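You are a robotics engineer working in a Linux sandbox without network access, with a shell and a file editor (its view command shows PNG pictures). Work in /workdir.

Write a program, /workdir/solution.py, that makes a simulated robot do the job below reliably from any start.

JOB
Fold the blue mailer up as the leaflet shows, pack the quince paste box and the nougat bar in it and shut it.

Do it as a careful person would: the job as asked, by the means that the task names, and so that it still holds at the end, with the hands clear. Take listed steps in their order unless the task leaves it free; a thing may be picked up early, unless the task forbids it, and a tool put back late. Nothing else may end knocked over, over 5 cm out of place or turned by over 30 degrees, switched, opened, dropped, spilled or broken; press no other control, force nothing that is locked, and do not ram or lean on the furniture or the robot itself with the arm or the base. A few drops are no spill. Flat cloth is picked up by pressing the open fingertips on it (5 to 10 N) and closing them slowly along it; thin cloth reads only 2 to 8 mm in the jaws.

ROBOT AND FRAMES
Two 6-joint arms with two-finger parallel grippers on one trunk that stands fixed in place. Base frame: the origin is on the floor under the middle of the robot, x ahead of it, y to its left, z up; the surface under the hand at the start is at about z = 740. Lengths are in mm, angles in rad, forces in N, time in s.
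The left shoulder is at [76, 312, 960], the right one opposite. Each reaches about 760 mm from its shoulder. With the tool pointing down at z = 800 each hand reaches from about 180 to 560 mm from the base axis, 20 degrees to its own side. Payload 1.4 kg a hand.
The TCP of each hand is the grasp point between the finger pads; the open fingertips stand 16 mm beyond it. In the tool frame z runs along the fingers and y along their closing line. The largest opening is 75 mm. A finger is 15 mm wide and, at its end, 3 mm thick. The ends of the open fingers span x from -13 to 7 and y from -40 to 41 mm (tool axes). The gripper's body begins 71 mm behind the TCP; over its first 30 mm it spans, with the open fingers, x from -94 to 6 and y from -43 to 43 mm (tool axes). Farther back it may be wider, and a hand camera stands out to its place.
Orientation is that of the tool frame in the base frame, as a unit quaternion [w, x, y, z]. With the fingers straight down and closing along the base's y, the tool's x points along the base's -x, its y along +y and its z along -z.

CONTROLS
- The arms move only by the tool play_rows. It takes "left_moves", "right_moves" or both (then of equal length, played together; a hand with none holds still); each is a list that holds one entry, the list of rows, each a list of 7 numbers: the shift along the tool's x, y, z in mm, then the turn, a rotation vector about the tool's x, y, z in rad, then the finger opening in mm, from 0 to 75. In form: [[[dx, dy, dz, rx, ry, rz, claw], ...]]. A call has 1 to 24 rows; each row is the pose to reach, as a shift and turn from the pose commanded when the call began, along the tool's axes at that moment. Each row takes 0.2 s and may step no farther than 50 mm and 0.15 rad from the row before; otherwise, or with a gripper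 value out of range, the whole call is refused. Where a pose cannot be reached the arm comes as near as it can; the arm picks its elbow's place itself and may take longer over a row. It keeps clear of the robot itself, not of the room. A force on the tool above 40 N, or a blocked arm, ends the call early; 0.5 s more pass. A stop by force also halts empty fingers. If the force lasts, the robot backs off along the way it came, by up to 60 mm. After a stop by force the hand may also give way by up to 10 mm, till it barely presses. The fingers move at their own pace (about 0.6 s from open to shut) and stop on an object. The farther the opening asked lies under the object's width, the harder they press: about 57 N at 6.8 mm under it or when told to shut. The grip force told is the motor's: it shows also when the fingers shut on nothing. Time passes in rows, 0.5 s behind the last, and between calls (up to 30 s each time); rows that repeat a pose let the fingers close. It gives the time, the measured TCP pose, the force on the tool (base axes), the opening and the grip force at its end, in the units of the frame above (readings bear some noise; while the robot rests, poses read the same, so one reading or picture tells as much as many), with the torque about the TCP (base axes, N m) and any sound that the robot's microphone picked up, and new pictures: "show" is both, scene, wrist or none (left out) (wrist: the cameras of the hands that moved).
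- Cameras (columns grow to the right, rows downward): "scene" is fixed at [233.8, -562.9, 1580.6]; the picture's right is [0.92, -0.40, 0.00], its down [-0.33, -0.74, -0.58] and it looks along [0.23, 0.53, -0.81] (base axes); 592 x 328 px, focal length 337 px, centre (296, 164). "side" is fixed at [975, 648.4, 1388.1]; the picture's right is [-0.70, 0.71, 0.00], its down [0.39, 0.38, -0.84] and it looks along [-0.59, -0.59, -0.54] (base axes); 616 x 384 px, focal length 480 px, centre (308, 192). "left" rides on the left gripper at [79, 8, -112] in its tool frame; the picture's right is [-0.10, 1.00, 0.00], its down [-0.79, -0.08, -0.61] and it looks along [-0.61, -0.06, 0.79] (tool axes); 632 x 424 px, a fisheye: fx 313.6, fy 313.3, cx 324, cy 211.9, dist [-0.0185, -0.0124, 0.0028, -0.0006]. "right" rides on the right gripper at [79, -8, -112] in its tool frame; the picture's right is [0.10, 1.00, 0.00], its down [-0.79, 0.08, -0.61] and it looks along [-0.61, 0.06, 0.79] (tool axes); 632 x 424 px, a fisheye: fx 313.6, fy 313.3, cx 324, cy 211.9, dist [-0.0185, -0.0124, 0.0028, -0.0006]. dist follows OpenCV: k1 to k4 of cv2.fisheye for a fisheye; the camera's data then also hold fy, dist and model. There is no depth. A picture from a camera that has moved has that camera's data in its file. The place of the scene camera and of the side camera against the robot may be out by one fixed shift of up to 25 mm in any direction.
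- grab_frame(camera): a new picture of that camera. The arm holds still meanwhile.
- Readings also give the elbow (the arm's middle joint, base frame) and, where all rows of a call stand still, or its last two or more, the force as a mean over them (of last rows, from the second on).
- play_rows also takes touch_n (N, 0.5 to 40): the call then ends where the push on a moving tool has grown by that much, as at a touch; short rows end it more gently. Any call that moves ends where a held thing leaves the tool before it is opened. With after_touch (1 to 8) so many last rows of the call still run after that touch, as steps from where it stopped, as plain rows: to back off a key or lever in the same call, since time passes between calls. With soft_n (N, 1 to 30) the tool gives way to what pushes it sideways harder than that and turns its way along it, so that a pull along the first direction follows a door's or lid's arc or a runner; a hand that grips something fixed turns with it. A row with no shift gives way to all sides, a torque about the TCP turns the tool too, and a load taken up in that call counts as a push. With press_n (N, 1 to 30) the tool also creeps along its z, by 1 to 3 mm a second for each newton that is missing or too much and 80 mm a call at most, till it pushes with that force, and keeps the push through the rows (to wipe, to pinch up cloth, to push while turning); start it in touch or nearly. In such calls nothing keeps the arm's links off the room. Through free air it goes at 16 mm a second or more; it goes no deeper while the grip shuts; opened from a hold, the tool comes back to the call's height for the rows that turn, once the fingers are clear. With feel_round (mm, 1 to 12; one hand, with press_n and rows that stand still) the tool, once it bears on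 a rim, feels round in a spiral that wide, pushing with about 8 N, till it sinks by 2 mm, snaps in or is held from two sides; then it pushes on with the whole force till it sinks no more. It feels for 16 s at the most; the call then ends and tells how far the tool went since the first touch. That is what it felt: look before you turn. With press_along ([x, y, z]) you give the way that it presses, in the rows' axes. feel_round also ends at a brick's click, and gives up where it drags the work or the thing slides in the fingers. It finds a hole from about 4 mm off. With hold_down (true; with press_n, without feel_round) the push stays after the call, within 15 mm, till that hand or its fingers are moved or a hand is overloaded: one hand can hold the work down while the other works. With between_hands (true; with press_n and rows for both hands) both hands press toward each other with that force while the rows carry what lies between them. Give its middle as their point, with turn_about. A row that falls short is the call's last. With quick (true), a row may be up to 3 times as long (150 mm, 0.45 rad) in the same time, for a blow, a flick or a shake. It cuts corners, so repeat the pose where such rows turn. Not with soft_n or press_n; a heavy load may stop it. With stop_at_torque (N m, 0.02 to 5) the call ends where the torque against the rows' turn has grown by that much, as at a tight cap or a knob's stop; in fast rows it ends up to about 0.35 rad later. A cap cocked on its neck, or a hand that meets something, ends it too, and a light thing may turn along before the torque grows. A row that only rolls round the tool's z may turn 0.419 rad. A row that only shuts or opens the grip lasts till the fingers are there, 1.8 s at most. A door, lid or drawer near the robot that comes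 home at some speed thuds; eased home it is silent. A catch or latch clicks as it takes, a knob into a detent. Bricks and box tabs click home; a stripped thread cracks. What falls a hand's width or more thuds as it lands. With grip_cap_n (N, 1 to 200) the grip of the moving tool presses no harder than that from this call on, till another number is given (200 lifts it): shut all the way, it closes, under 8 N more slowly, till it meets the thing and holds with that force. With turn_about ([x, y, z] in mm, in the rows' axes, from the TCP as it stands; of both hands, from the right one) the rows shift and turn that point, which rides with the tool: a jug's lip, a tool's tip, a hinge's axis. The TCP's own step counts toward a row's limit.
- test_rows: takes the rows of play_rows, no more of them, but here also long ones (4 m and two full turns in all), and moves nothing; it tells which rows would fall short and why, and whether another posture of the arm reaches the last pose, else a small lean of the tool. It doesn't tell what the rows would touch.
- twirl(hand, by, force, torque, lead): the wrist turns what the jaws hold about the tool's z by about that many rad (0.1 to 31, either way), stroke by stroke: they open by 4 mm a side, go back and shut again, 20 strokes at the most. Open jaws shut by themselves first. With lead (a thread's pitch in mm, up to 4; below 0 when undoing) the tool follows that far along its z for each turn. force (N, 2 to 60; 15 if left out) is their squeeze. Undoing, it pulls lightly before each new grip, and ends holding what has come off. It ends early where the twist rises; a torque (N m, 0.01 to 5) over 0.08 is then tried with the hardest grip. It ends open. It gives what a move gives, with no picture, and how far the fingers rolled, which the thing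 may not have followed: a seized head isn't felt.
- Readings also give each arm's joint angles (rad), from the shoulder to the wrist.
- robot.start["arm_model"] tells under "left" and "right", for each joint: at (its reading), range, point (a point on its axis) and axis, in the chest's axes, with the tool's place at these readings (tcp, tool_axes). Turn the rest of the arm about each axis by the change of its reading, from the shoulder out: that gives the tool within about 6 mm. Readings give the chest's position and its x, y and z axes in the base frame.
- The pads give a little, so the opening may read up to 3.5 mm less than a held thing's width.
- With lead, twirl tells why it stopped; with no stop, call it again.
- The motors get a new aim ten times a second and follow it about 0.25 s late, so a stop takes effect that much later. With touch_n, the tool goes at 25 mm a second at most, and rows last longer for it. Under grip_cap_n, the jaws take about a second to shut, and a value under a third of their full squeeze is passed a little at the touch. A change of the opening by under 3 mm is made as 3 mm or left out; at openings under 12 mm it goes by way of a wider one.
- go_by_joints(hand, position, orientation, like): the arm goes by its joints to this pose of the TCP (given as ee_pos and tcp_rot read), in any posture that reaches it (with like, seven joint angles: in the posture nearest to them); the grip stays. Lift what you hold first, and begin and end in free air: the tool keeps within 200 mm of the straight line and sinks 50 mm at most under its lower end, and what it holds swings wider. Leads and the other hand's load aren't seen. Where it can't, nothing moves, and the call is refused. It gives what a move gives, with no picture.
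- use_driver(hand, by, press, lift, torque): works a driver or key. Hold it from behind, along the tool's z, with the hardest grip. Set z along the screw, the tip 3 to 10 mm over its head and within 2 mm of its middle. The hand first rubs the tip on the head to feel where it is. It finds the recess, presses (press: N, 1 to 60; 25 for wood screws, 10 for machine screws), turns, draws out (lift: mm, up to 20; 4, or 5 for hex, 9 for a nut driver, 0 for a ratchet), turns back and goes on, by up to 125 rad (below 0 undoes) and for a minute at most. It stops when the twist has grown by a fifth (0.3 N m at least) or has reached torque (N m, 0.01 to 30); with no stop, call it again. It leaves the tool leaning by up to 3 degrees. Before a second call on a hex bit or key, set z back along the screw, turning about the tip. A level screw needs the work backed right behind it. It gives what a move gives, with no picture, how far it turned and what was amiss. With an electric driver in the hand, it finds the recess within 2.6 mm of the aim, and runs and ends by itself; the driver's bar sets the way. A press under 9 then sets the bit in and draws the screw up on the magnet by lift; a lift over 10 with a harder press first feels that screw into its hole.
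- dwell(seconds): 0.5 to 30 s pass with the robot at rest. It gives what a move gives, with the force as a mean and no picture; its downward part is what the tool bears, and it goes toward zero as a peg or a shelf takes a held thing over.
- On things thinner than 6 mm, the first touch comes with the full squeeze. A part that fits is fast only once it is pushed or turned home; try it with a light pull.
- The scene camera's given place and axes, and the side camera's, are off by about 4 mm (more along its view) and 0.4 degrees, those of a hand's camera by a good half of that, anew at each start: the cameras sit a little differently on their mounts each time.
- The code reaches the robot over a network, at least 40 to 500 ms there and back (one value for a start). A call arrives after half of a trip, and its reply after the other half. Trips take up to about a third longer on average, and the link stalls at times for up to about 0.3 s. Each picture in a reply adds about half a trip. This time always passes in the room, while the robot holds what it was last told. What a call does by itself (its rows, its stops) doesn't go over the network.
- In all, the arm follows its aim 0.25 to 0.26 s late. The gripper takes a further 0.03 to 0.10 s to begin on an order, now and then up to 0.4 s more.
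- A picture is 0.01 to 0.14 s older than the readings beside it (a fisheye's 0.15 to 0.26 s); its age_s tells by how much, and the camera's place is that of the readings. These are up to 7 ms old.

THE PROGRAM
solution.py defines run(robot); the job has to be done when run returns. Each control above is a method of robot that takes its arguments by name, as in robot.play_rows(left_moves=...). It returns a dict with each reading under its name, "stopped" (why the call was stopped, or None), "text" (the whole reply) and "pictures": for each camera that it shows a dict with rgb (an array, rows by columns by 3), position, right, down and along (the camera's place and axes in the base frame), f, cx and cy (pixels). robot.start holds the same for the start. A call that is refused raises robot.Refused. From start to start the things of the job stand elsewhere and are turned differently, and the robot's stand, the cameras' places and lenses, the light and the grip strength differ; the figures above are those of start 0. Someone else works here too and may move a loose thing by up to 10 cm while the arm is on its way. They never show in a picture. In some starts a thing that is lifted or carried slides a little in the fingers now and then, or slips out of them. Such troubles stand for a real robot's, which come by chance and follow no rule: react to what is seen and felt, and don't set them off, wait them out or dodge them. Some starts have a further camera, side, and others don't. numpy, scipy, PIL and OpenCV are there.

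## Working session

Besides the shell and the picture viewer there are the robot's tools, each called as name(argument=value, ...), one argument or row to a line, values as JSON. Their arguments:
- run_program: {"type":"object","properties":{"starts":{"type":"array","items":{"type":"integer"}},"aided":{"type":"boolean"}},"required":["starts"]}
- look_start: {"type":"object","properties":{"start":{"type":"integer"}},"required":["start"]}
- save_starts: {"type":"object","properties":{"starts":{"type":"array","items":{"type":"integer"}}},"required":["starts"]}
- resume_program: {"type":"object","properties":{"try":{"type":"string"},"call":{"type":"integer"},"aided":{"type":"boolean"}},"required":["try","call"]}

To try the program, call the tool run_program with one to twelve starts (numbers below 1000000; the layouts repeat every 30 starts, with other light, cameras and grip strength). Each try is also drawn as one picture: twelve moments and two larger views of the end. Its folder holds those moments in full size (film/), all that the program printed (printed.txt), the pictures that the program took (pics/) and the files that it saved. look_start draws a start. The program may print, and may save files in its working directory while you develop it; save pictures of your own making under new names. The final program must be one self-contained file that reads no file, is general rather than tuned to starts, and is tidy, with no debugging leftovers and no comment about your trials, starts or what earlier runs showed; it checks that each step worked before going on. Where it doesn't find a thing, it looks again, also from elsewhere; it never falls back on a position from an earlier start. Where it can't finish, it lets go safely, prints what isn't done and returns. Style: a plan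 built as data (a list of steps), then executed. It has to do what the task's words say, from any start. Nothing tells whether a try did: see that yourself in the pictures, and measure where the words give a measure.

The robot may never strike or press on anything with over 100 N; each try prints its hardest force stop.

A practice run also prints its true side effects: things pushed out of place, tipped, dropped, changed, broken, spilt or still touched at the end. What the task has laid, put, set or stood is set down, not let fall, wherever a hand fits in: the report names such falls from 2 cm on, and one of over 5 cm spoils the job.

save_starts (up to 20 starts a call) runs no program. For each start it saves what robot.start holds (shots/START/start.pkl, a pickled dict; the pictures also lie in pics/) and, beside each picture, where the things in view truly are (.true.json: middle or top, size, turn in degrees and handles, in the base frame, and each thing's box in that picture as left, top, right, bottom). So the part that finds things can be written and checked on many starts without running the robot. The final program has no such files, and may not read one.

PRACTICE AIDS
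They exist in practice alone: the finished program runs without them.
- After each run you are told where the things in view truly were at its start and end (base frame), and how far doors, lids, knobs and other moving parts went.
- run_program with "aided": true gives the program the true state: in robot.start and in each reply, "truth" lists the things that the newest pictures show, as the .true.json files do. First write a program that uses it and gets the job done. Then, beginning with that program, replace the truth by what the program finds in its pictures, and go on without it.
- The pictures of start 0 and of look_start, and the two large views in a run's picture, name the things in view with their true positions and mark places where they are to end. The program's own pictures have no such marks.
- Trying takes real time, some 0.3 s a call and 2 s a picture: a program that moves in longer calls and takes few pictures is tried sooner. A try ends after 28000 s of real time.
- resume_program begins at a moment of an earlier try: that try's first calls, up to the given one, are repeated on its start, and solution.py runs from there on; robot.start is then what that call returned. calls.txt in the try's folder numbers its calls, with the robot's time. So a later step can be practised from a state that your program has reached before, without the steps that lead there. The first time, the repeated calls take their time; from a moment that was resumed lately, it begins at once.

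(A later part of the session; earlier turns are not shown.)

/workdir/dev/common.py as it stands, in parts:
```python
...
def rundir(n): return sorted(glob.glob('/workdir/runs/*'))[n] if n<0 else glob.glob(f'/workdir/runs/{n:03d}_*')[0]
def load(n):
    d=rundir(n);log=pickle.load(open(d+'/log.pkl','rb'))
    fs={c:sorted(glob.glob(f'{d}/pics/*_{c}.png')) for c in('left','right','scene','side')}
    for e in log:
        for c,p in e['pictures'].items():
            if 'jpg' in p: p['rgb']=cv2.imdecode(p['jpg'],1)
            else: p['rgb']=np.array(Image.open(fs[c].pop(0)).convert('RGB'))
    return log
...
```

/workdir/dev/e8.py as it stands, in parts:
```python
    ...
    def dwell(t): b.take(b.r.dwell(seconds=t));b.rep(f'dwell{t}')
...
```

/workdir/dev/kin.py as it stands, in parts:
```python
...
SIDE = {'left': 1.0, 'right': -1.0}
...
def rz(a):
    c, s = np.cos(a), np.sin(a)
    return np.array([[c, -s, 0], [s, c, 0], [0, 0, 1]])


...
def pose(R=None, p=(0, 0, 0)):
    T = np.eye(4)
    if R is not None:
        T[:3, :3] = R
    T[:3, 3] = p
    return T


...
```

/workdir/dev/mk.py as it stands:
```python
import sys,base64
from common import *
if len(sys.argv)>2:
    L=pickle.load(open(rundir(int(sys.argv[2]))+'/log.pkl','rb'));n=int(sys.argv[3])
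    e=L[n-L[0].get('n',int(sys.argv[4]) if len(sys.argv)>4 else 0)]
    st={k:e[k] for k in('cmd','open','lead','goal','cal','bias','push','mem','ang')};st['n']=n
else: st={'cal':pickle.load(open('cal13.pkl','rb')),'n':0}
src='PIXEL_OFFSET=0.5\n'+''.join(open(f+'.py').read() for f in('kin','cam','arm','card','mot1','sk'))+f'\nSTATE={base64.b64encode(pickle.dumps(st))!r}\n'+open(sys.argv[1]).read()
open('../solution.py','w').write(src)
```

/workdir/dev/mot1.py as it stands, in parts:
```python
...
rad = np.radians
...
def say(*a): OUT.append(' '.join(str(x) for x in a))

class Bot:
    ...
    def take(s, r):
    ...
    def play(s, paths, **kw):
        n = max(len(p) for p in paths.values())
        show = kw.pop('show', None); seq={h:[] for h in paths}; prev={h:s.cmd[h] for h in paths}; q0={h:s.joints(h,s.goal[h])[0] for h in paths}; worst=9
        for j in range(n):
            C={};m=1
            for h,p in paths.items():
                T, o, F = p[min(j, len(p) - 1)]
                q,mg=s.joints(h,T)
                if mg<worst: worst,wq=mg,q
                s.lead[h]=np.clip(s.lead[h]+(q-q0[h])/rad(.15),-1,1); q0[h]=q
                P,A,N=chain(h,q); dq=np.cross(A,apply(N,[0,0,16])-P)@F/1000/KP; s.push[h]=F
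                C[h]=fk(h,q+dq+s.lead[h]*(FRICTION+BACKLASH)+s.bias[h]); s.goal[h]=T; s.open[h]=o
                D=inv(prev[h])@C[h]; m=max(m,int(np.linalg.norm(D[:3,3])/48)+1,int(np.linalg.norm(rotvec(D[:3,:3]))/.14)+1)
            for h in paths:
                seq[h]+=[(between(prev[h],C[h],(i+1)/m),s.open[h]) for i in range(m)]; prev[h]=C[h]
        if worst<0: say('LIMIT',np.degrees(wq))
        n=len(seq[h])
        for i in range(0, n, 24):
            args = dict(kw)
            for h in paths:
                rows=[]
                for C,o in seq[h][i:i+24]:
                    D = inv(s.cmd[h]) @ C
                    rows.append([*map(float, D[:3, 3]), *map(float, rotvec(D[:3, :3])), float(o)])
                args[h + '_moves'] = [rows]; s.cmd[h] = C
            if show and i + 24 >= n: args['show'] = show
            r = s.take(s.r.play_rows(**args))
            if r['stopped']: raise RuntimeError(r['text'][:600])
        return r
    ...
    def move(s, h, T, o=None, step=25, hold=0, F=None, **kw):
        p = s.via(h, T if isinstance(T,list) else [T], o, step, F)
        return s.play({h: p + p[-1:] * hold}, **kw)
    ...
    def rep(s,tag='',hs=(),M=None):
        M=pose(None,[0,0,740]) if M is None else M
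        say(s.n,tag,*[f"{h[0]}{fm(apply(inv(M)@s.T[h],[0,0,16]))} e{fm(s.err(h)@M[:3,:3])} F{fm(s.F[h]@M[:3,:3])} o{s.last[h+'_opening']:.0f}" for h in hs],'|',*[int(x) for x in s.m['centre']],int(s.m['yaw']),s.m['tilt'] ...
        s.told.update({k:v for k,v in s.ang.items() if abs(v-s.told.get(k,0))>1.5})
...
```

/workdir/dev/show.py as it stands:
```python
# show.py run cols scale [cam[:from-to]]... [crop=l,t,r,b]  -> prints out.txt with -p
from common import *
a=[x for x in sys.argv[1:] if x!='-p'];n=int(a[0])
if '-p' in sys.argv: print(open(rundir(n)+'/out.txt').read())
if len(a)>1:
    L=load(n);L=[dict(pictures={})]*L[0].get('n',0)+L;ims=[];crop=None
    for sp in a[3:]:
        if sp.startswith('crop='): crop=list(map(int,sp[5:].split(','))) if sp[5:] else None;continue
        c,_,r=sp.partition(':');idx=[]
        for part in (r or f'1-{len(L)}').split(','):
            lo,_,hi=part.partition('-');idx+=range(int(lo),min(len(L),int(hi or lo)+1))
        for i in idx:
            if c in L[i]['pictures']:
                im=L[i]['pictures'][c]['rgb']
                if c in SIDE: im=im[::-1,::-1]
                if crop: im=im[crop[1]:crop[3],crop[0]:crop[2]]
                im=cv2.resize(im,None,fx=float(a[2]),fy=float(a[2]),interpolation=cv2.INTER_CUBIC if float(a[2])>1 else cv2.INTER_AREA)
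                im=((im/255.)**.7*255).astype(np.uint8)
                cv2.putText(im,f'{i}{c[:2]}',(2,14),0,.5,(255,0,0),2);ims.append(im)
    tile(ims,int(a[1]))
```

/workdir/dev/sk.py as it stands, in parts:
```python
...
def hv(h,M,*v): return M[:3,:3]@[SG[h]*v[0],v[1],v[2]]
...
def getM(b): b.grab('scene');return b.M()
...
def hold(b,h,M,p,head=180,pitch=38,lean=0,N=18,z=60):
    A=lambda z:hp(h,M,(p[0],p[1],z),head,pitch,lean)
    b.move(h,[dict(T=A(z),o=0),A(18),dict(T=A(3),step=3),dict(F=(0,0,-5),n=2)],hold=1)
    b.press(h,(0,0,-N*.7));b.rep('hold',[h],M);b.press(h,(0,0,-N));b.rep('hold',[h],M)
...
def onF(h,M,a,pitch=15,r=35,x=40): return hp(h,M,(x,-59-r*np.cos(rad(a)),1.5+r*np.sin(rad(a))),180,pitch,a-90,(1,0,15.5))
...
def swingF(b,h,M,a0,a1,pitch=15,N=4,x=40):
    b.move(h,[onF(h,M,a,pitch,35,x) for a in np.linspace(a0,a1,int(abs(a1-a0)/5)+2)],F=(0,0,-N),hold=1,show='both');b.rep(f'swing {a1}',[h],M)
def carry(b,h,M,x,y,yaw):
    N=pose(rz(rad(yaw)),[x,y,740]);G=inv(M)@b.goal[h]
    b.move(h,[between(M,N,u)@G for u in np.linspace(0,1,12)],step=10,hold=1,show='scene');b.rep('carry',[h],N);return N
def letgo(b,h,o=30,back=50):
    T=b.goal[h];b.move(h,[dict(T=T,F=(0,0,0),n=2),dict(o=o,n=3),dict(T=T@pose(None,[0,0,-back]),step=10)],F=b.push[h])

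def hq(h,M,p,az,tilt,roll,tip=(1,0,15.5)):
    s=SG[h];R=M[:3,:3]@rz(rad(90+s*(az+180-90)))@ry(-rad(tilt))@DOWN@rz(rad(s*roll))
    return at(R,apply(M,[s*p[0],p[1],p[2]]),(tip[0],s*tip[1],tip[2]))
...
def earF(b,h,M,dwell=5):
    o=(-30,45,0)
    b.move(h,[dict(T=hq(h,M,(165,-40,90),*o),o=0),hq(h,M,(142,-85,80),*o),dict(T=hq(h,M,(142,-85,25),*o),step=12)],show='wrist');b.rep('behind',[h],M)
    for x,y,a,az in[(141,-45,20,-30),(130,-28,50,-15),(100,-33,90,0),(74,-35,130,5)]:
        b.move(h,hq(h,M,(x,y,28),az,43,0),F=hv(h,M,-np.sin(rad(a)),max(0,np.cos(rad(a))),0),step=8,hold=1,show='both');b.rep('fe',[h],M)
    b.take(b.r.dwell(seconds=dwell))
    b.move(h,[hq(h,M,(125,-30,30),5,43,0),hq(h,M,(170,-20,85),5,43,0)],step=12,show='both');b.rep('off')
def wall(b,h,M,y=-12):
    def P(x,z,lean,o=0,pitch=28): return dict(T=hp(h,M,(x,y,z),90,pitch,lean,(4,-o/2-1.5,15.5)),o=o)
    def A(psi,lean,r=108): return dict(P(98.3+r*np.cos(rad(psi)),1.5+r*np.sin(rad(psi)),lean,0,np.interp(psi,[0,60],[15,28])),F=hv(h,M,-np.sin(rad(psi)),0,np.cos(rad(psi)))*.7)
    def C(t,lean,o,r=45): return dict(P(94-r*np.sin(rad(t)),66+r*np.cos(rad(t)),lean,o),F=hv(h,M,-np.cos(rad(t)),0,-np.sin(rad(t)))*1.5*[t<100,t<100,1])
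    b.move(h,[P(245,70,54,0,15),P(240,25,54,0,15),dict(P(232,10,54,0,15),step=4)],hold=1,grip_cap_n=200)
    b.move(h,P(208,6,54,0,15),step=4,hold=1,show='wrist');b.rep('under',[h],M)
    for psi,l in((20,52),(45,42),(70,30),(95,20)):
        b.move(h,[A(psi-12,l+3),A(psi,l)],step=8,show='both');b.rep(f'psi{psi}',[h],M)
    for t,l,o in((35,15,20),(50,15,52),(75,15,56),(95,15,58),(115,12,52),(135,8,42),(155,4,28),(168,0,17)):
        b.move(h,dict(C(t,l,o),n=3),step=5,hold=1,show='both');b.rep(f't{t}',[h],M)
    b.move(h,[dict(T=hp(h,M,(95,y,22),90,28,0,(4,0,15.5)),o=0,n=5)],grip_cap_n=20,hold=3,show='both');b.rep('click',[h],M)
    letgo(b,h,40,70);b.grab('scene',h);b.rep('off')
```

View /workdir/dev/m.png

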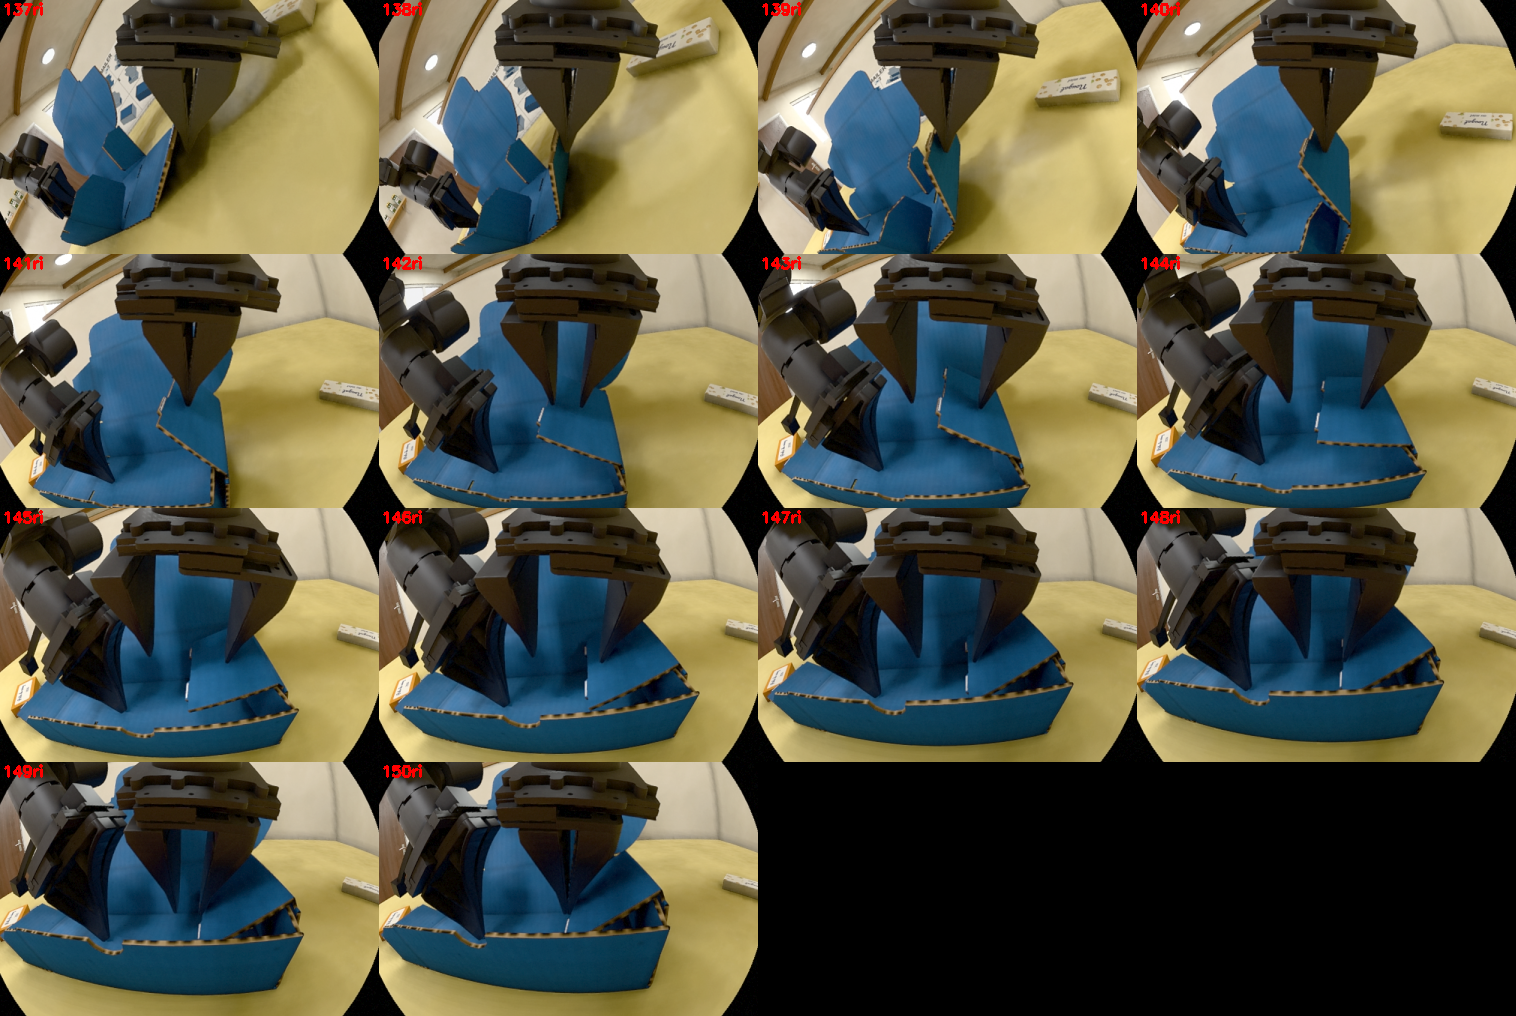

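```bash
cd /workdir/dev && sed -i 's/(4,-o\/2-1.5,15.5)),o=o)/(4,o\/2+1.5,15.5)),o=o)/' sk.py && cat > e14.py <<'E'
def exp(b):
    wall(b,'right',getM(b))
E
python3 mk.py e14.py 28 133
```

```text
(no output)
```

resume_program(
  try="028_start13",
  call=133,
  aided=true,
)

```text
start 13: the program ran to its end; ended at 409 s after 14 calls; force stops 0; side effects: pk box is still touched; pk box right side is still touched; pk box right inner is still touched; picture: runs/029_start13/film.png
truly, at the start (base frame, mm): blue mailer middle [440.0, -37.0, 741.0], turned -93.0 degrees; quince paste box middle [431.0, 290.0, 749.0], turned 40.0 degrees; blue mailer inside top [444.0, -37.0, 743.0], turned -93.0 degrees; nougat bar middle [467.0, -312.0, 748.0], turned 39.0 degrees; blue mailer left front ear middle [357.0, 89.0, 741.0], turned to -0.0 degrees (shut 90.0, open 0.0); blue mailer left wall top middle [449.0, 128.0, 741.0], turned to 0.0 degrees (shut 90.0, open 0.0); blue mailer left outer wall middle [447.0, 93.0, 741.0], turned to -0.0 degrees (shut 90.0, open 0.0); blue mailer left inner wall middle [451.0, 162.0, 741.0], turned to 0.0 degrees (shut 90.0, open 0.0); blue mailer front wall middle [350.0, -32.0, 741.0], turned to 0.0 degrees (shut 90.0, open 0.0); blue mailer left back ear middle [535.0, 79.0, 741.0], turned to 0.0 degrees (shut 90.0, open 0.0); blue mailer right front ear middle [344.0, -153.0, 741.0], turned to -0.0 degrees (shut 90.0, open 0.0); blue mailer back wall middle [530.0, -42.0, 741.0], turned to -0.0 degrees (shut 90.0, open 0.0); blue mailer right outer wall middle [433.0, -167.0, 741.0], turned to -0.0 degrees (shut 90.0, open 0.0); blue mailer left lid wing middle [626.0, 63.0, 741.0], turned to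 0.0 degrees (shut 90.0, open 0.0); blue mailer right inner wall middle [429.0, -236.0, 741.0], turned to 0.0 degrees (shut 90.0, open 0.0); blue mailer right wall top middle [431.0, -201.0, 741.0], turned to 0.0 degrees (shut 90.0, open 0.0)
truly, at the end (base frame, mm): blue mailer middle [416.0, 12.0, 741.0], turned -91.0 degrees; quince paste box middle [436.0, 299.0, 749.0], turned 42.0 degrees; blue mailer inside top [420.0, 12.0, 743.0], turned -91.0 degrees; nougat bar middle [467.0, -312.0, 748.0], turned 39.0 degrees; blue mailer right inner wall middle [414.0, -59.0, 794.0], turned to 110.4 degrees (shut 90.0, open 0.0); blue mailer right wall top middle [414.0, -86.0, 808.0], turned to 12.6 degrees (shut 90.0, open 0.0); blue mailer right outer wall middle [414.0, -87.0, 773.0], turned to 89.8 degrees (shut 90.0, open 0.0); blue mailer right front ear middle [372.0, -82.0, 777.0], turned to 89.5 degrees (shut 90.0, open 0.0); blue mailer right back ear middle [460.0, -84.0, 779.0], turned to 89.6 degrees (shut 90.0, open 0.0); blue mailer left outer wall middle [420.0, 142.0, 742.0], turned to 0.5 degrees (shut 90.0, open 0.0); blue mailer left front ear middle [352.0, 135.0, 770.0], turned to -1.7 degrees (shut 90.0, open 0.0); blue mailer left back ear middle [490.0, 131.0, 769.0], turned to -1.4 degrees (shut 90.0, open 0.0); blue mailer front wall middle [349.0, 14.0, 772.0], turned to 75.0 degrees (shut 90.0, open 0.0); blue mailer back wall middle [487.0, 10.0, 771.0], turned to 68.1 degrees (shut 90.0, open 0.0); blue mailer left wall top middle [420.0, 177.0, 742.0], turned to 0.7 degrees (shut 90.0, open 0.0); blue mailer left inner wall middle [421.0, 209.0, 754.0], turned to 20.3 degrees (shut 90.0, open 0.0)
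truly, parts that move: blue mailer left front ear turns from 90 (shut) to 0 (open) degrees: -0 at the start, -1.7 to -0 on the way, -1.7 at the end; blue mailer left wall top turns from 90 (shut) to 0 (open) degrees: 0 at the start, 0 to 0.7 on the way, 0.7 at the end; blue mailer left outer wall turns from 90 (shut) to 0 (open) degrees: -0 at the start, -0 to 0.5 on the way, 0.5 at the end; blue mailer left inner wall turns from 90 (shut) to 0 (open) degrees: 0 at the start, 0 to 20.3 on the way, 20.3 at the end; blue mailer front wall turns from 90 (shut) to 0 (open) degrees: 0 at the start, 0 to 91.3 on the way, 75 at the end; blue mailer left back ear turns from 90 (shut) to 0 (open) degrees: 0 at the start, -1.4 to 0 on the way, -1.4 at the end; blue mailer right front ear turns from 90 (shut) to 0 (open) degrees: -0 at the start, -2.1 to 132 on the way, 89.5 at the end; blue mailer back wall turns from 90 (shut) to 0 (open) degrees: -0 at the start, -0 to 68.1 on the way, 68.1 at the end
```

```bash
cd /workdir/dev && python3 show.py -1 4 0.6 right:144-160 -p
```

```text
137 under r(210,-13,4) e(1,-5,-1) F(2,0,1) o0 | 416 12 741 -92 0 lfe-2 lI20 F75 rfe77 B68 rI19 L-2 rbe82 rW5
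138 psi20 r(200,-12,41) e(-1,-4,3) F(1,1,-2) o0 | 416 12 741 -92 0 rO11 rI27 rT5
139 psi45 r(177,-13,79) e(0,-5,1) F(1,2,-1) o0 | 416 12 741 -92 0 rO30 rI31 rT7
140 psi70 r(138,-12,106) e(0,-4,3) F(2,0,-2) o0 | 416 12 741 -92 0 rO55
141 psi95 r(88,-11,111) e(-3,-3,2) F(2,-2,1) o0 | 416 12 741 -92 0 rfe87 rO81 rI33 rbe86
142 t35 r(74,-11,103) e(-6,-2,2) F(3,-1,2) o20 | 416 12 741 -92 0 rfe90 rO90 rI39 rT10 rbe90
143 t50 r(77,-9,93) e(-9,-1,4) F(-1,-1,2) o52 | 416 12 741 -92 0 rfe92 rI48 rT13 rbe92
144 t75 r(72,-11,75) e(-7,-2,4) F(1,-1,4) o56 | 416 12 741 -92 0 rfe90 rI68 rbe90
145 t95 r(75,-11,55) e(-4,-3,0) F(0,0,2) o59 | 416 12 741 -92 0 rO88 rI93 rbe88
146 t115 r(74,-10,49) e(-7,-1,7) F(1,-2,6) o52 | 416 12 741 -92 0 rfe92 rO91 rI102 rT10 rbe96
STOP 147 stopped in row 4 (right hand): the held thing left the tool; the commanded pose is now the
right_elbow: [180.1, -220.1, [354, 471, 465, 323, 308]
```

View /workdir/dev/m.png

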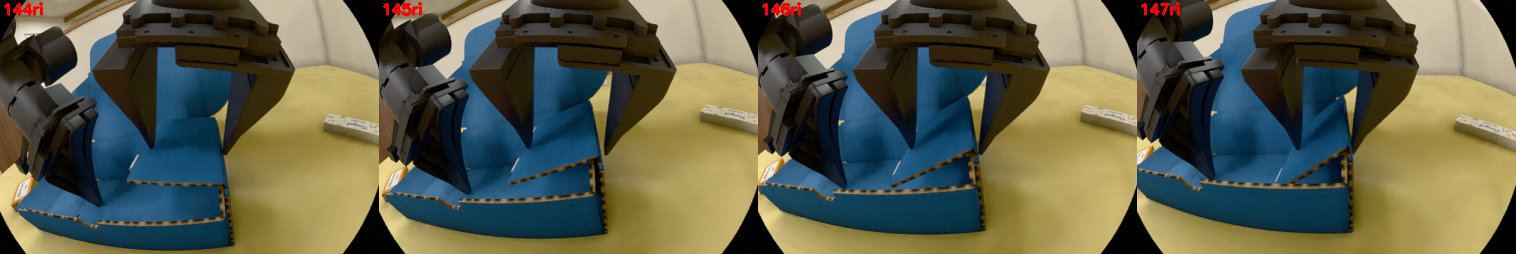

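```bash
cd /workdir/dev
cat > e14.py <<'E'
def exp(b):
    h='left';M=getM(b)
    b.move(h,[dict(o=20,n=3),onF(h,M,80,25),dict(o=0,n=4)])
    for top,t in((146,0),(146,1),(146,1),(146,4),(152,1),(158,1)):
        swingF(b,h,M,90,top,25)
        for i in range(t): b.take(b.r.dwell(seconds=30))
        b.move(h,[onF(h,M,a,25) for a in np.linspace(top,100,9)],F=(0,0,-3))
        b.move(h,[dict(o=40,n=4),onF(h,M,90,25)],show='both');say('free',top,t*30,b.ang['F'],b.ang['lfe'])
        M=b.M();b.move(h,[onF(h,M,90,25),dict(o=0,n=4)]);M=carry(b,h,M,420,-30,-55)
E
python3 mk.py e14.py 23 75
```

```text
(no output)
```

resume_program(
  try="023_start13",
  call=75,
  aided=true,
)

```text
start 13: the program ran to its end; ended at 527 s after 40 calls; force stops 0; side effects: pk box front is still touched; picture: runs/030_start13/film.png
truly, at the start (base frame, mm): blue mailer middle [440.0, -37.0, 741.0], turned -93.0 degrees; quince paste box middle [431.0, 290.0, 749.0], turned 40.0 degrees; blue mailer inside top [444.0, -37.0, 743.0], turned -93.0 degrees; nougat bar middle [467.0, -312.0, 748.0], turned 39.0 degrees; blue mailer left front ear middle [357.0, 89.0, 741.0], turned to -0.0 degrees (shut 90.0, open 0.0); blue mailer left wall top middle [449.0, 128.0, 741.0], turned to 0.0 degrees (shut 90.0, open 0.0); blue mailer left outer wall middle [447.0, 93.0, 741.0], turned to -0.0 degrees (shut 90.0, open 0.0); blue mailer left inner wall middle [451.0, 162.0, 741.0], turned to 0.0 degrees (shut 90.0, open 0.0); blue mailer front wall middle [350.0, -32.0, 741.0], turned to 0.0 degrees (shut 90.0, open 0.0); blue mailer left back ear middle [535.0, 79.0, 741.0], turned to 0.0 degrees (shut 90.0, open 0.0); blue mailer right front ear middle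 [344.0, -153.0, 741.0], turned to -0.0 degrees (shut 90.0, open 0.0); blue mailer back wall middle [530.0, -42.0, 741.0], turned to -0.0 degrees (shut 90.0, open 0.0); blue mailer right outer wall middle [433.0, -167.0, 741.0], turned to -0.0 degrees (shut 90.0, open 0.0); blue mailer left lid wing middle [626.0, 63.0, 741.0], turned to 0.0 degrees (shut 90.0, open 0.0); blue mailer right inner wall middle [429.0, -236.0, 741.0], turned to 0.0 degrees (shut 90.0, open 0.0); blue mailer right wall top middle [431.0, -201.0, 741.0], turned to 0.0 degrees (shut 90.0, open 0.0)
truly, at the end (base frame, mm): blue mailer middle [418.0, -32.0, 742.0], turned -55.0 degrees; quince paste box middle [431.0, 290.0, 749.0], turned 40.0 degrees; blue mailer inside top [421.0, -29.0, 743.0], turned -55.0 degrees; nougat bar middle [467.0, -312.0, 748.0], turned 39.0 degrees; blue mailer front wall middle [369.0, -65.0, 773.0], turned to 90.0 degrees (shut 90.0, open 0.0); blue mailer left front ear middle [291.0, 23.0, 772.0], turned to -31.4 degrees (shut 90.0, open 0.0); blue mailer left outer wall middle [344.0, 75.0, 742.0], turned to 0.5 degrees (shut 90.0, open 0.0); blue mailer left wall top middle [324.0, 104.0, 742.0], turned to 0.7 degrees (shut 90.0, open 0.0); blue mailer right front ear middle [425.0, -170.0, 772.0], turned to -31.4 degrees (shut 90.0, open 0.0); blue mailer back wall middle [492.0, 20.0, 742.0], turned to 0.0 degrees (shut 90.0, open 0.0); blue mailer left inner wall middle [305.0, 130.0, 753.0], turned to 19.5 degrees (shut 90.0, open 0.0); blue mailer left back ear middle [422.0, 119.0, 742.0], turned to 0.9 degrees (shut 90.0, open 0.0); blue mailer right outer wall middle [491.0, -139.0, 742.0], turned to 0.3 degrees (shut 90.0, open 0.0); blue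 mailer right inner wall middle [530.0, -194.0, 752.0], turned to 18.4 degrees (shut 90.0, open 0.0); blue mailer right wall top middle [511.0, -167.0, 742.0], turned to 0.7 degrees (shut 90.0, open 0.0); blue mailer right back ear middle [560.0, -81.0, 742.0], turned to 0.1 degrees (shut 90.0, open 0.0)
truly, parts that move: blue mailer left front ear turns from 90 (shut) to 0 (open) degrees: -0 at the start, -56.5 to -0 on the way, -31.4 at the end; blue mailer left wall top turns from 90 (shut) to 0 (open) degrees: 0 at the start, 0 to 0.8 on the way, 0.7 at the end; blue mailer left outer wall turns from 90 (shut) to 0 (open) degrees: -0 at the start, -0 to 1.4 on the way, 0.5 at the end; blue mailer left inner wall turns from 90 (shut) to 0 (open) degrees: 0 at the start, 0 to 19.6 on the way, 19.5 at the end; blue mailer front wall turns from 90 (shut) to 0 (open) degrees: 0 at the start, 0 to 155.7 on the way, 90 at the end; blue mailer left back ear turns from 90 (shut) to 0 (open) degrees: 0 at the start, 0 to 0.9 on the way, 0.9 at the end; blue mailer right front ear turns from 90 (shut) to 0 (open) degrees: -0 at the start, -56.5 to -0 on the way, -31.4 at the end; blue mailer back wall turns from 90 (shut) to 0 (open) degrees: -0 at the start, -0 to 6.6 on the way, 0 at the end
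```

```bash
cd /workdir/dev && python3 show.py -1 -p
```

```text
78 swing 146 l(-35,-26,23) e(4,4,2) F(1,-2,7) o2 | 435 -35 743 -54 2 lfe-7 lI20 F141 rfe-7 B2 rI18 rW10
free 146 0 80.5 -1.1
82 carry l(-40,-59,34) e(-1,0,-3) F(3,1,0) o2 | 420 -30 742 -55 0 lfe-1 F90 rfe-1 B0
83 swing 146 l(-36,-26,23) e(3,4,2) F(-1,-1,7) o2 | 428 -29 743 -54 2 lfe-7 F141 rfe-7 B2
free 146 30 85.9 -6.0
88 carry l(-42,-59,34) e(-3,0,-2) F(-2,-1,1) o2 | 418 -30 742 -55 0 F90 B0
89 swing 146 l(-36,-27,21) e(3,3,0) F(-1,-1,6) o2 | 426 -29 743 -54 1 lfe-12 F143 rfe-12
free 146 30 86.0 -6.5
94 carry l(-42,-58,33) e(-3,1,-4) F(-2,-1,-1) o2 | 420 -29 742 -55 0 lfe-6 F90 rfe-6
95 swing 146 l(-37,-27,21) e(2,3,0) F(-1,-3,6) o2 | 427 -28 742 -54 1 lfe-12 F143 rfe-12
free 146 120 86.0 -6.5
103 carry l(-42,-58,34) e(-3,1,-2) F(-2,-1,0) o2 | 420 -31 743 -55 1 lfe-6 F89 rfe-6
104 swing 152 l(-33,-23,24) e(6,5,6) F(1,-1,8) o2 | 433 -31 745 -54 4 lfe-16 F145 rfe-16 B4
free 152 30 89.1 -15.2
109 carry l(-42,-59,33) e(-3,0,-3) F(-1,0,-1) o2 | 420 -28 742 -55 0 F90 B0
110 swing 158 l(-31,-20,27) e(7,6,13) F(2,-1,9) o2 | 433 -32 749 -54 7 lfe-25 F148 rfe-25 B7
free 158 30 93.4 -31.4
115 carry l(-41,-62,33) e(-2,-3,-3) F(1,0,0) o2 | 418 -32 742 -55 0 lfe-31 F90 rfe-31 B0
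```

```bash
cd /workdir/dev && python3 - <<'E'
from common import *
for n,names in((27,('back wall','right back ear')),(28,('front wall','right front ear')),(29,('back wall',)),(26,('back wall',)),(25,('front wall',))):
  L=pickle.load(open(rundir(n)+'/log.pkl','rb'))
  for nm in names:
    o=[];last=None
    for e in L:
        for t in e.get('truth',[]):
            if t['name']=='blue mailer '+nm and t['now']!=last: o.append(f"{e['n']}@{e['t']:.0f}:{t['now']}");last=t['now']
    print(n,nm,*o)
E
```

```text
27 back wall 86@246:0.2 87@249:0.1 89@253:-0.0 95@268:4.7 96@272:91.3 97@275:95.8 98@277:95.7 99@279:95.6 108@325:80.3 109@327:79.5 110@328:78.8 111@332:76.6 112@335:76.2 119@347:80.8 120@349:81.4 121@350:81.5 122@352:76.4 123@354:67.5 129@371:67.6
27 right back ear 86@246:0.4 102@284:0.2 103@286:-3.0 104@316:-5.8 105@319:-0.4 119@347:19.8 120@349:50.5 121@350:72.9 122@352:102.2 123@354:141.5 124@360:141.4 125@363:82.3 132@381:82.2
28 front wall 125@363:82.6 128@368:91.3 130@371:83.0 131@373:75.1 140@396:75.0 142@401:75.1 146@408:74.9
28 right front ear 125@363:-2.1 128@368:21.8 129@370:53.0 130@371:90.0 131@373:131.2 132@379:132.0 133@382:76.7 140@396:78.0 141@398:87.3 142@401:101.5 143@403:107.3 144@404:111.2 145@406:110.3 146@408:105.3 147@410:94.1 148@412:89.2
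29 back wall 133@382:67.5 146@406:67.9 147@409:68.1
26 back wall 86@246:0.2 87@249:0.1 89@253:-0.0 95@268:4.2 96@273:76.7 97@274:77.7 98@278:64.6 99@280:63.1 100@283:58.0 107@326:35.8 110@332:35.4 111@334:35.1 112@337:32.4 113@340:32.6 127@379:32.5
25 front wall 86@246:88.1 87@249:82.9 98@274:82.6 102@283:67.6
```

```bash
cd /workdir/dev
python3 - <<'E'
s=open('mot1.py').read()
s=s.replace("""            if r['stopped']: raise RuntimeError(r['text'][:600])""","""            if r['stopped'] and 'held thing' in r['stopped']:
                say(r['stopped'])
                for h in SIDE: s.cmd[h]=s.Tr[h] if h in paths else s.cmd[h]
                return s.play({h:p[-1:]*2 for h,p in paths.items()},show=show,**kw)
            if r['stopped']: raise RuntimeError(r['text'][:600])""")
open('mot1.py','w').write(s)
s=open('sk.py').read()
s=s.replace("(100,-33,90,0),(74,-35,130,5)]","(100,-33,90,0),(90,-33,110,0),(84,-33,120,5),(79,-33,125,5)]")
s=s.replace("""    for t,l,o in((35,15,20),(50,15,52),(75,15,56),(95,15,58),""","""    for x,z,F in((91,84,(-3,0,-1)),(85,80,(-4,0,-2.5)),(82,74,(-2.5,0,-4)),(82,69,(-1,0,-5)),(80,66,(0,0,-6))):
        b.move(h,dict(P(x,z,25),F=hv(h,M,*F)),step=4,hold=1,show='both');b.rep('T',[h],M)
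    b.take(b.r.dwell(seconds=8));b.move(h,[P(90,90,20),P(80,105,15)],step=6,show='both');b.rep('rel',[h],M)
    for t,l,o in((35,15,20),(50,15,52),(75,15,56),(95,15,58),""")
open('sk.py','w').write(s)
E
cat > e14.py <<'E'
def exp(b):
    h='left';M=carry(b,h,pose(rz(rad(-55)),[420,-30,740]),420,10,-91);letgo(b,h)
    M=getM(b);hold(b,h,M,(60,0),pitch=33,N=24,z=90)
    earF(b,'right',M,12);wall(b,'right',getM(b))
E
python3 mk.py e14.py 30 103
```

```text
(no output)
```

resume_program(
  try="030_start13",
  call=103,
  aided=true,
)

```text
start 13: the program ran to its end; ended at 530 s after 42 calls; force stops 0; side effects: pk box is still touched; picture: runs/031_start13/film.png
truly, at the start (base frame, mm): blue mailer middle [440.0, -37.0, 741.0], turned -93.0 degrees; quince paste box middle [431.0, 290.0, 749.0], turned 40.0 degrees; blue mailer inside top [444.0, -37.0, 743.0], turned -93.0 degrees; nougat bar middle [467.0, -312.0, 748.0], turned 39.0 degrees; blue mailer left front ear middle [357.0, 89.0, 741.0], turned to -0.0 degrees (shut 90.0, open 0.0); blue mailer left wall top middle [449.0, 128.0, 741.0], turned to 0.0 degrees (shut 90.0, open 0.0); blue mailer left outer wall middle [447.0, 93.0, 741.0], turned to -0.0 degrees (shut 90.0, open 0.0); blue mailer left inner wall middle [451.0, 162.0, 741.0], turned to 0.0 degrees (shut 90.0, open 0.0); blue mailer front wall middle [350.0, -32.0, 741.0], turned to 0.0 degrees (shut 90.0, open 0.0); blue mailer left back ear middle [535.0, 79.0, 741.0], turned to 0.0 degrees (shut 90.0, open 0.0); blue mailer right front ear middle [344.0, -153.0, 741.0], turned to -0.0 degrees (shut 90.0, open 0.0); blue mailer back wall middle [530.0, -42.0, 741.0], turned to -0.0 degrees (shut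 90.0, open 0.0); blue mailer right outer wall middle [433.0, -167.0, 741.0], turned to -0.0 degrees (shut 90.0, open 0.0); blue mailer left lid wing middle [626.0, 63.0, 741.0], turned to 0.0 degrees (shut 90.0, open 0.0); blue mailer right inner wall middle [429.0, -236.0, 741.0], turned to 0.0 degrees (shut 90.0, open 0.0); blue mailer right wall top middle [431.0, -201.0, 741.0], turned to 0.0 degrees (shut 90.0, open 0.0)
truly, at the end (base frame, mm): blue mailer middle [419.0, 10.0, 741.0], turned -91.0 degrees; quince paste box middle [431.0, 290.0, 749.0], turned 40.0 degrees; blue mailer inside top [423.0, 10.0, 743.0], turned -91.0 degrees; nougat bar middle [467.0, -312.0, 748.0], turned 39.0 degrees; blue mailer left outer wall middle [420.0, 140.0, 742.0], turned to 0.2 degrees (shut 90.0, open 0.0); blue mailer right front ear middle [378.0, -91.0, 775.0], turned to 73.9 degrees (shut 90.0, open 0.0); blue mailer right inner wall middle [417.0, -140.0, 815.0], turned to 55.0 degrees (shut 90.0, open 0.0); blue mailer left front ear middle [353.0, 132.0, 771.0], turned to -6.4 degrees (shut 90.0, open 0.0); blue mailer front wall middle [354.0, 11.0, 772.0], turned to 80.7 degrees (shut 90.0, open 0.0); blue mailer right wall top middle [417.0, -141.0, 782.0], turned to 2.4 degrees (shut 90.0, open 0.0); blue mailer right outer wall middle [417.0, -113.0, 761.0], turned to 37.6 degrees (shut 90.0, open 0.0); blue mailer left wall top middle [421.0, 175.0, 742.0], turned to 0.7 degrees (shut 90.0, open 0.0); blue mailer left back ear middle [509.0, 130.0, 742.0], turned to 0.4 degrees (shut 90.0, open 0.0); blue mailer back wall middle [509.0, 9.0, 741.0], turned to -0.0 degrees (shut 90.0, open 0.0); blue mailer left inner wall middle [421.0, 207.0, 753.0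], turned to 19.5 degrees (shut 90.0, open 0.0); blue mailer right back ear middle [506.0, -112.0, 742.0], turned to 0.1 degrees (shut 90.0, open 0.0)
truly, parts that move: blue mailer left front ear turns from 90 (shut) to 0 (open) degrees: -0 at the start, -17.4 to -0 on the way, -6.4 at the end; blue mailer left wall top turns from 90 (shut) to 0 (open) degrees: 0 at the start, 0 to 0.8 on the way, 0.7 at the end; blue mailer left outer wall turns from 90 (shut) to 0 (open) degrees: -0 at the start, -0 to 0.3 on the way, 0.2 at the end; blue mailer left inner wall turns from 90 (shut) to 0 (open) degrees: 0 at the start, 0 to 19.6 on the way, 19.5 at the end; blue mailer front wall turns from 90 (shut) to 0 (open) degrees: 0 at the start, 0 to 144 on the way, 80.7 at the end; blue mailer left back ear turns from 90 (shut) to 0 (open) degrees: 0 at the start, 0 to 0.5 on the way, 0.4 at the end; blue mailer right front ear turns from 90 (shut) to 0 (open) degrees: -0 at the start, -17.4 to 124 on the way, 73.9 at the end; blue mailer back wall turns from 90 (shut) to 0 (open) degrees: -0 at the start, -0 to 1.8 on the way, -0 at the end
```

```bash
cd /workdir/dev && python3 show.py -1 4 0.6 right:126-160 -p
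```

```text
104 carry l(-42,-60,34) e(-3,-1,-3) F(-1,-2,0) o2 | 419 10 743 -91 0 lfe-6 lI20 F90 rfe-6 rI18 rW10
108 hold l(-59,-3,4) e(-2,-1,-1) F(0,1,16) o0 | 418 10 741 -91 0 F86
109 hold l(-62,-5,2) e(-3,-3,-3) F(0,0,23) o0 | 418 10 741 -91 0
110 behind r(144,-95,18) e(3,-10,-8) F(0,-1,1) o0 | 418 10 741 -91 0
111 fe r(140,-45,27) e(0,0,-1) F(0,-3,1) o0 | 418 10 741 -91 0 F94 rfe21
112 fe r(129,-26,29) e(0,1,1) F(0,-2,1) o0 | 418 10 741 -91 0 rfe49
113 fe r(101,-34,27) e(3,-1,-2) F(1,-1,1) o0 | 418 10 741 -91 0 F88 rfe87
114 fe r(90,-31,29) e(1,2,1) F(2,0,1) o0 | 418 10 741 -91 0 F80 rfe109
115 fe r(84,-29,30) e(1,4,2) F(2,-1,0) o0 | 418 10 741 -91 0 rfe117
116 fe r(79,-29,29) e(1,4,1) F(1,-1,0) o0 | 418 10 741 -91 0 F78 rfe124
118 off | 418 10 741 -91 0 rfe73
122 under r(211,-14,3) e(1,-6,-2) F(1,1,-1) o0 | 418 10 741 -91 0
123 psi20 r(201,-13,40) e(0,-5,3) F(1,1,-2) o0 | 418 10 741 -91 0 rO10 rI28 rT5
124 psi45 r(177,-13,78) e(0,-5,1) F(2,1,-2) o0 | 418 10 741 -91 0 rO29 rI32 rT8
125 psi70 r(138,-11,106) e(0,-3,2) F(1,0,-1) o0 | 418 10 741 -91 0 F76 rfe78 rO54
126 psi95 r(90,-8,110) e(0,0,0) F(2,-2,0) o0 | 418 10 741 -91 0 rfe87 rO80
127 T r(79,-9,94) e(-14,-1,9) F(1,0,3) o0 | 418 10 741 -91 0 rfe91 rO91 rI36 rT10
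128 T r(70,-10,88) e(-17,-1,8) F(2,-2,3) o0 | 418 10 741 -91 0 rfe107 rO94 rI43 rT13
129 T r(67,-10,82) e(-17,-2,7) F(1,-2,4) o0 | 418 10 741 -91 0 rI54 rT16
130 T r(76,-14,66) e(-8,-5,-3) F(-1,1,4) o0 | 418 10 741 -91 0 rfe87 rO83 rI100
131 T r(77,-13,66) e(-5,-5,-1) F(1,-1,7) o0 | 418 10 741 -91 0 rI102 rT13
133 rel r(80,-10,110) e(-2,-2,4) F(0,-1,0) o0 | 418 10 741 -91 0 rfe76 rO50 rI63 rT4
134 t35 r(77,-13,100) e(-2,-5,-1) F(0,0,1) o20 | 418 10 741 -91 0
135 t50 r(84,-17,86) e(-2,-8,-4) F(0,0,1) o52 | 418 10 741 -91 0 rfe73 rO41 rI61
136 t75 r(83,-14,67) e(3,-6,-5) F(0,-1,2) o56 | 418 10 741 -91 0 F81 rO36 rI59
137 t95 r(84,-19,46) e(5,-11,-9) F(0,0,0) o59 | 418 10 741 -91 0 rO32 rI56
138 t115 r(84,-15,37) e(3,-7,-6) F(1,-1,0) o52 | 418 10 741 -91 0 rO35
139 t135 r(86,-13,29) e(2,-5,-4) F(1,-2,1) o42 | 418 10 741 -91 0 rfe77 rO38
140 t155 r(90,-13,23) e(-1,-4,-2) F(1,-1,0) o28 | 419 10 741 -91 0 rfe80
141 t168 r(95,-11,23) e(1,-2,-1) F(1,-1,1) o17 | 419 10 741 -91 0
142 click r(94,-11,23) e(-1,-3,-1) F(0,-1,0) o2 | 419 10 741 -91 0 rfe89
145 off | 419 10 741 -91 0 rfe74
```

```bash
cd /workdir/dev && python3 - <<'E'
s=open('sk.py').read()
s=s.replace("""    for psi,l in((20,52),(45,42),(70,30),(95,20)):
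        b.move(h,[A(psi-12,l+3),A(psi,l)],step=8,show='both');b.rep(f'psi{psi}',[h],M)""","""    for psi,l,r in((20,54,106),(45,50,90),(70,38,76),(88,28,76)):
        b.move(h,[A(psi-12,l+3,r+3),A(psi,l,r)],step=8,show='both');b.rep(f'psi{psi}',[h],M)""")
s=s.replace("((91,84,(-3,0,-1)),(85,80,(-4,0,-2.5)),(82,74,(-2.5,0,-4)),(82,69,(-1,0,-5)),(80,66,(0,0,-6)))","((94,77,(-2,0,0)),(89,76,(-3.5,0,-1.5)),(85,73,(-3,0,-3)),(82,68,(-2,0,-4)))")
s=s.replace("""    b.take(b.r.dwell(seconds=8));b.move(h,[P(90,90,20),P(80,105,15)],step=6,show='both');b.rep('rel',[h],M)
    for t,l,o in((35,15,20),(50,15,52),(75,15,56),(95,15,58),""","""    b.take(b.r.dwell(seconds=8))
    for x,z,o in((80,72,0),(65,76,10),(52,78,35)): b.move(h,dict(P(x,z,17,o),n=3,F=(0,0,-1.5)),step=4,show='both');b.rep('rel',[h],M)
    for t,l,o in((78,15,56),(95,15,58),""")
s+='''
def restore(b,h,M):
    o=(-20,35,0)
    b.move(h,[dict(T=hq(h,M,(90,-95,85),*o),o=0),dict(T=hq(h,M,(85,-90,38),*o),step=12)])
    b.move(h,hq(h,M,(85,-63,38),*o),F=hv(h,M,0,2,0),step=6,hold=3,show='both');b.rep('pushF',[h],M)
    b.move(h,[hq(h,M,(85,-80,40),*o),hq(h,M,(100,-85,95),*o)],show='both');b.rep('off')
    o=(5,55,90)
    b.move(h,[hq(h,M,(190,0,100),0,50,45),hq(h,M,(190,115,60),*o),hq(h,M,(85,115,34),*o)])
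    b.move(h,hq(h,M,(82,66,34),*o),F=hv(h,M,0,-2,0),step=6,hold=3,show='both');b.rep('pushB',[h],M)
    b.move(h,[dict(T=hq(h,M,(85,100,36),*o),step=6),dict(T=hq(h,M,(190,100,70),*o),step=25)],show='both');b.rep('off')
'''
open('sk.py','w').write(s)
E
cat > e14.py <<'E'
def exp(b):
    restore(b,'right',getM(b));wall(b,'right',getM(b))
E
python3 mk.py e14.py 28 133
```

```text
(no output)
```

resume_program(
  try="028_start13",
  call=133,
  aided=true,
)

```text
start 13: the program ran to its end; ended at 445 s after 32 calls; force stops 0; side effects: pk box is still touched; pk box right inner is still touched; picture: runs/032_start13/film.png
truly, at the start (base frame, mm): blue mailer middle [440.0, -37.0, 741.0], turned -93.0 degrees; quince paste box middle [431.0, 290.0, 749.0], turned 40.0 degrees; blue mailer inside top [444.0, -37.0, 743.0], turned -93.0 degrees; nougat bar middle [467.0, -312.0, 748.0], turned 39.0 degrees; blue mailer left front ear middle [357.0, 89.0, 741.0], turned to -0.0 degrees (shut 90.0, open 0.0); blue mailer left wall top middle [449.0, 128.0, 741.0], turned to 0.0 degrees (shut 90.0, open 0.0); blue mailer left outer wall middle [447.0, 93.0, 741.0], turned to -0.0 degrees (shut 90.0, open 0.0); blue mailer left inner wall middle [451.0, 162.0, 741.0], turned to 0.0 degrees (shut 90.0, open 0.0); blue mailer front wall middle [350.0, -32.0, 741.0], turned to 0.0 degrees (shut 90.0, open 0.0); blue mailer left back ear middle [535.0, 79.0, 741.0], turned to 0.0 degrees (shut 90.0, open 0.0); blue mailer right front ear middle [344.0, -153.0, 741.0], turned to -0.0 degrees (shut 90.0, open 0.0); blue mailer back wall middle [530.0, -42.0, 741.0], turned to -0.0 degrees (shut 90.0, open 0.0); blue mailer right outer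 wall middle [433.0, -167.0, 741.0], turned to -0.0 degrees (shut 90.0, open 0.0); blue mailer left lid wing middle [626.0, 63.0, 741.0], turned to 0.0 degrees (shut 90.0, open 0.0); blue mailer right inner wall middle [429.0, -236.0, 741.0], turned to 0.0 degrees (shut 90.0, open 0.0); blue mailer right wall top middle [431.0, -201.0, 741.0], turned to 0.0 degrees (shut 90.0, open 0.0)
truly, at the end (base frame, mm): blue mailer middle [413.0, 12.0, 741.0], turned -93.0 degrees; quince paste box middle [436.0, 299.0, 749.0], turned 42.0 degrees; blue mailer inside top [417.0, 12.0, 743.0], turned -93.0 degrees; nougat bar middle [467.0, -312.0, 748.0], turned 39.0 degrees; blue mailer right inner wall middle [408.0, -76.0, 815.0], turned to 3.3 degrees (shut 90.0, open 0.0); blue mailer right front ear middle [360.0, -75.0, 780.0], turned to 101.9 degrees (shut 90.0, open 0.0); blue mailer left outer wall middle [421.0, 142.0, 742.0], turned to 0.4 degrees (shut 90.0, open 0.0); blue mailer right wall top middle [406.0, -107.0, 801.0], turned to 86.8 degrees (shut 90.0, open 0.0); blue mailer right outer wall middle [407.0, -98.0, 771.0], turned to 67.3 degrees (shut 90.0, open 0.0); blue mailer left front ear middle [349.0, 137.0, 769.0], turned to -1.7 degrees (shut 90.0, open 0.0); blue mailer left back ear middle [495.0, 129.0, 767.0], turned to -1.4 degrees (shut 90.0, open 0.0); blue mailer front wall middle [342.0, 16.0, 770.0], turned to 65.9 degrees (shut 90.0, open 0.0); blue mailer left wall top middle [423.0, 177.0, 742.0], turned to 0.7 degrees (shut 90.0, open 0.0); blue mailer back wall middle [488.0, 8.0, 769.0], turned to 59.3 degrees (shut 90.0, open 0.0); blue mailer right back ear middle [460.0, -81.0, 781.0], turned to 101.1 degrees (shut 90.0,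 open 0.0); blue mailer left inner wall middle [425.0, 209.0, 753.0], turned to 20.3 degrees (shut 90.0, open 0.0)
truly, parts that move: blue mailer left front ear turns from 90 (shut) to 0 (open) degrees: -0 at the start, -1.7 to -0 on the way, -1.7 at the end; blue mailer left wall top turns from 90 (shut) to 0 (open) degrees: 0 at the start, 0 to 0.7 on the way, 0.7 at the end; blue mailer left outer wall turns from 90 (shut) to 0 (open) degrees: -0 at the start, -0 to 0.5 on the way, 0.4 at the end; blue mailer left inner wall turns from 90 (shut) to 0 (open) degrees: 0 at the start, 0 to 20.3 on the way, 20.3 at the end; blue mailer front wall turns from 90 (shut) to 0 (open) degrees: 0 at the start, 0 to 92.4 on the way, 65.9 at the end; blue mailer left back ear turns from 90 (shut) to 0 (open) degrees: 0 at the start, -1.4 to 0 on the way, -1.4 at the end; blue mailer right front ear turns from 90 (shut) to 0 (open) degrees: -0 at the start, -0 to 171.7 on the way, 101.9 at the end; blue mailer back wall turns from 90 (shut) to 0 (open) degrees: -0 at the start, -0 to 83.1 on the way, 59.3 at the end
```

```bash
cd /workdir/dev && python3 show.py -1 4 0.6 right:150-180 -p
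```

```text
136 pushF r(82,-63,40) e(-2,0,2) F(1,-3,1) o0 | 416 12 741 -92 0 lfe-2 lI20 F92 rfe77 B68 rI18 L-2 rbe82 rW5
137 off | 416 12 741 -92 0 F83
LIMIT [-3.  88.5 13.8 90.6 35.7 -7. ]
139 pushB r(85,66,31) e(3,-1,-2) F(1,5,-1) o0 | 414 12 741 -93 0 B83 L-4 rW10
140 off | 413 12 741 -93 0 B80 L-2 rW6
143 under r(210,-12,4) e(1,-4,-1) F(1,0,0) o0 | 413 12 741 -93 0
144 psi20 r(198,-12,39) e(-1,-4,2) F(2,1,-1) o0 | 413 12 741 -93 0 rO9 rI29 rT5
145 psi45 r(165,-12,67) e(1,-4,2) F(2,0,0) o0 | 413 12 741 -93 0 rO34 rI34 rT8
146 psi70 r(126,-8,77) e(0,1,4) F(2,0,-2) o0 | 413 12 741 -93 0 F78 rfe83 rO68 rI25 rT5 rbe84
147 psi88 r(102,-9,79) e(-1,0,1) F(2,-1,1) o0 | 413 12 741 -93 0 rfe89 rO88 rI23 rbe89
148 T r(97,-8,79) e(1,0,1) F(3,-1,2) o0 | 413 12 741 -93 0 rfe95 rO91 rbe95
149 T r(93,-8,79) e(2,0,2) F(6,-1,4) o0 | 413 12 741 -93 0 rfe106 rO94 rT7 rbe109
150 T r(89,-9,77) e(2,-1,3) F(6,-3,7) o0 | 413 12 741 -93 0 rfe118 B78 rI30 rT14 rbe122
151 T r(84,-8,75) e(0,0,6) F(5,-4,10) o0 | 413 12 741 -93 0 F75 rfe136 B76 rO99 rI33 rT20 rbe140
153 rel r(81,-8,76) e(-1,0,3) F(3,-2,4) o0 | 413 12 741 -93 0 F62 rfe122 B61 rO103 rI25 rT12 rbe121
154 rel r(83,-8,74) e(11,0,-1) F(4,-1,4) o10 | 413 12 741 -93 0 rfe129 rO105 rT14 rbe128
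155 rel r(85,-9,70) e(15,-1,-3) F(4,0,4) o35 | 413 12 741 -93 0 rfe142 B59 rO109 rI28 rT16 rbe140
156 t78 r(86,-9,69) e(7,0,0) F(1,-1,3) o55 | 413 12 741 -93 0 F60 rfe144 rI34
157 t95 r(82,-8,57) e(3,0,1) F(1,-1,5) o59 | 413 12 741 -93 0 rfe147 B57 rO111 rI43 rT37 rbe143
158 t115 r(70,-7,50) e(-11,1,8) F(1,-1,4) o52 | 413 12 741 -93 0 F58 rT48 rbe146
159 t135 r(65,-4,45) e(-19,5,12) F(0,-1,4) o42 | 413 12 741 -93 0 rfe152 rO113 rT58 rbe150
160 t155 r(69,-3,43) e(-21,6,18) F(0,-4,8) o29 | 414 12 741 -93 0 F54 rfe163 B53 rO116 rI39 rT79 rbe162
161 t168 r(76,-2,46) e(-18,6,22) F(2,-5,12) o19 | 414 12 741 -93 0 F61 rfe172 rO109 rI-24 rT147 rbe170
162 click r(76,-2,46) e(-19,6,22) F(2,-5,12) o19 | 414 12 741 -93 0
165 off | 413 12 741 -93 0 F66 rfe102 B59 rO67 rI3 rT87 rbe101
```

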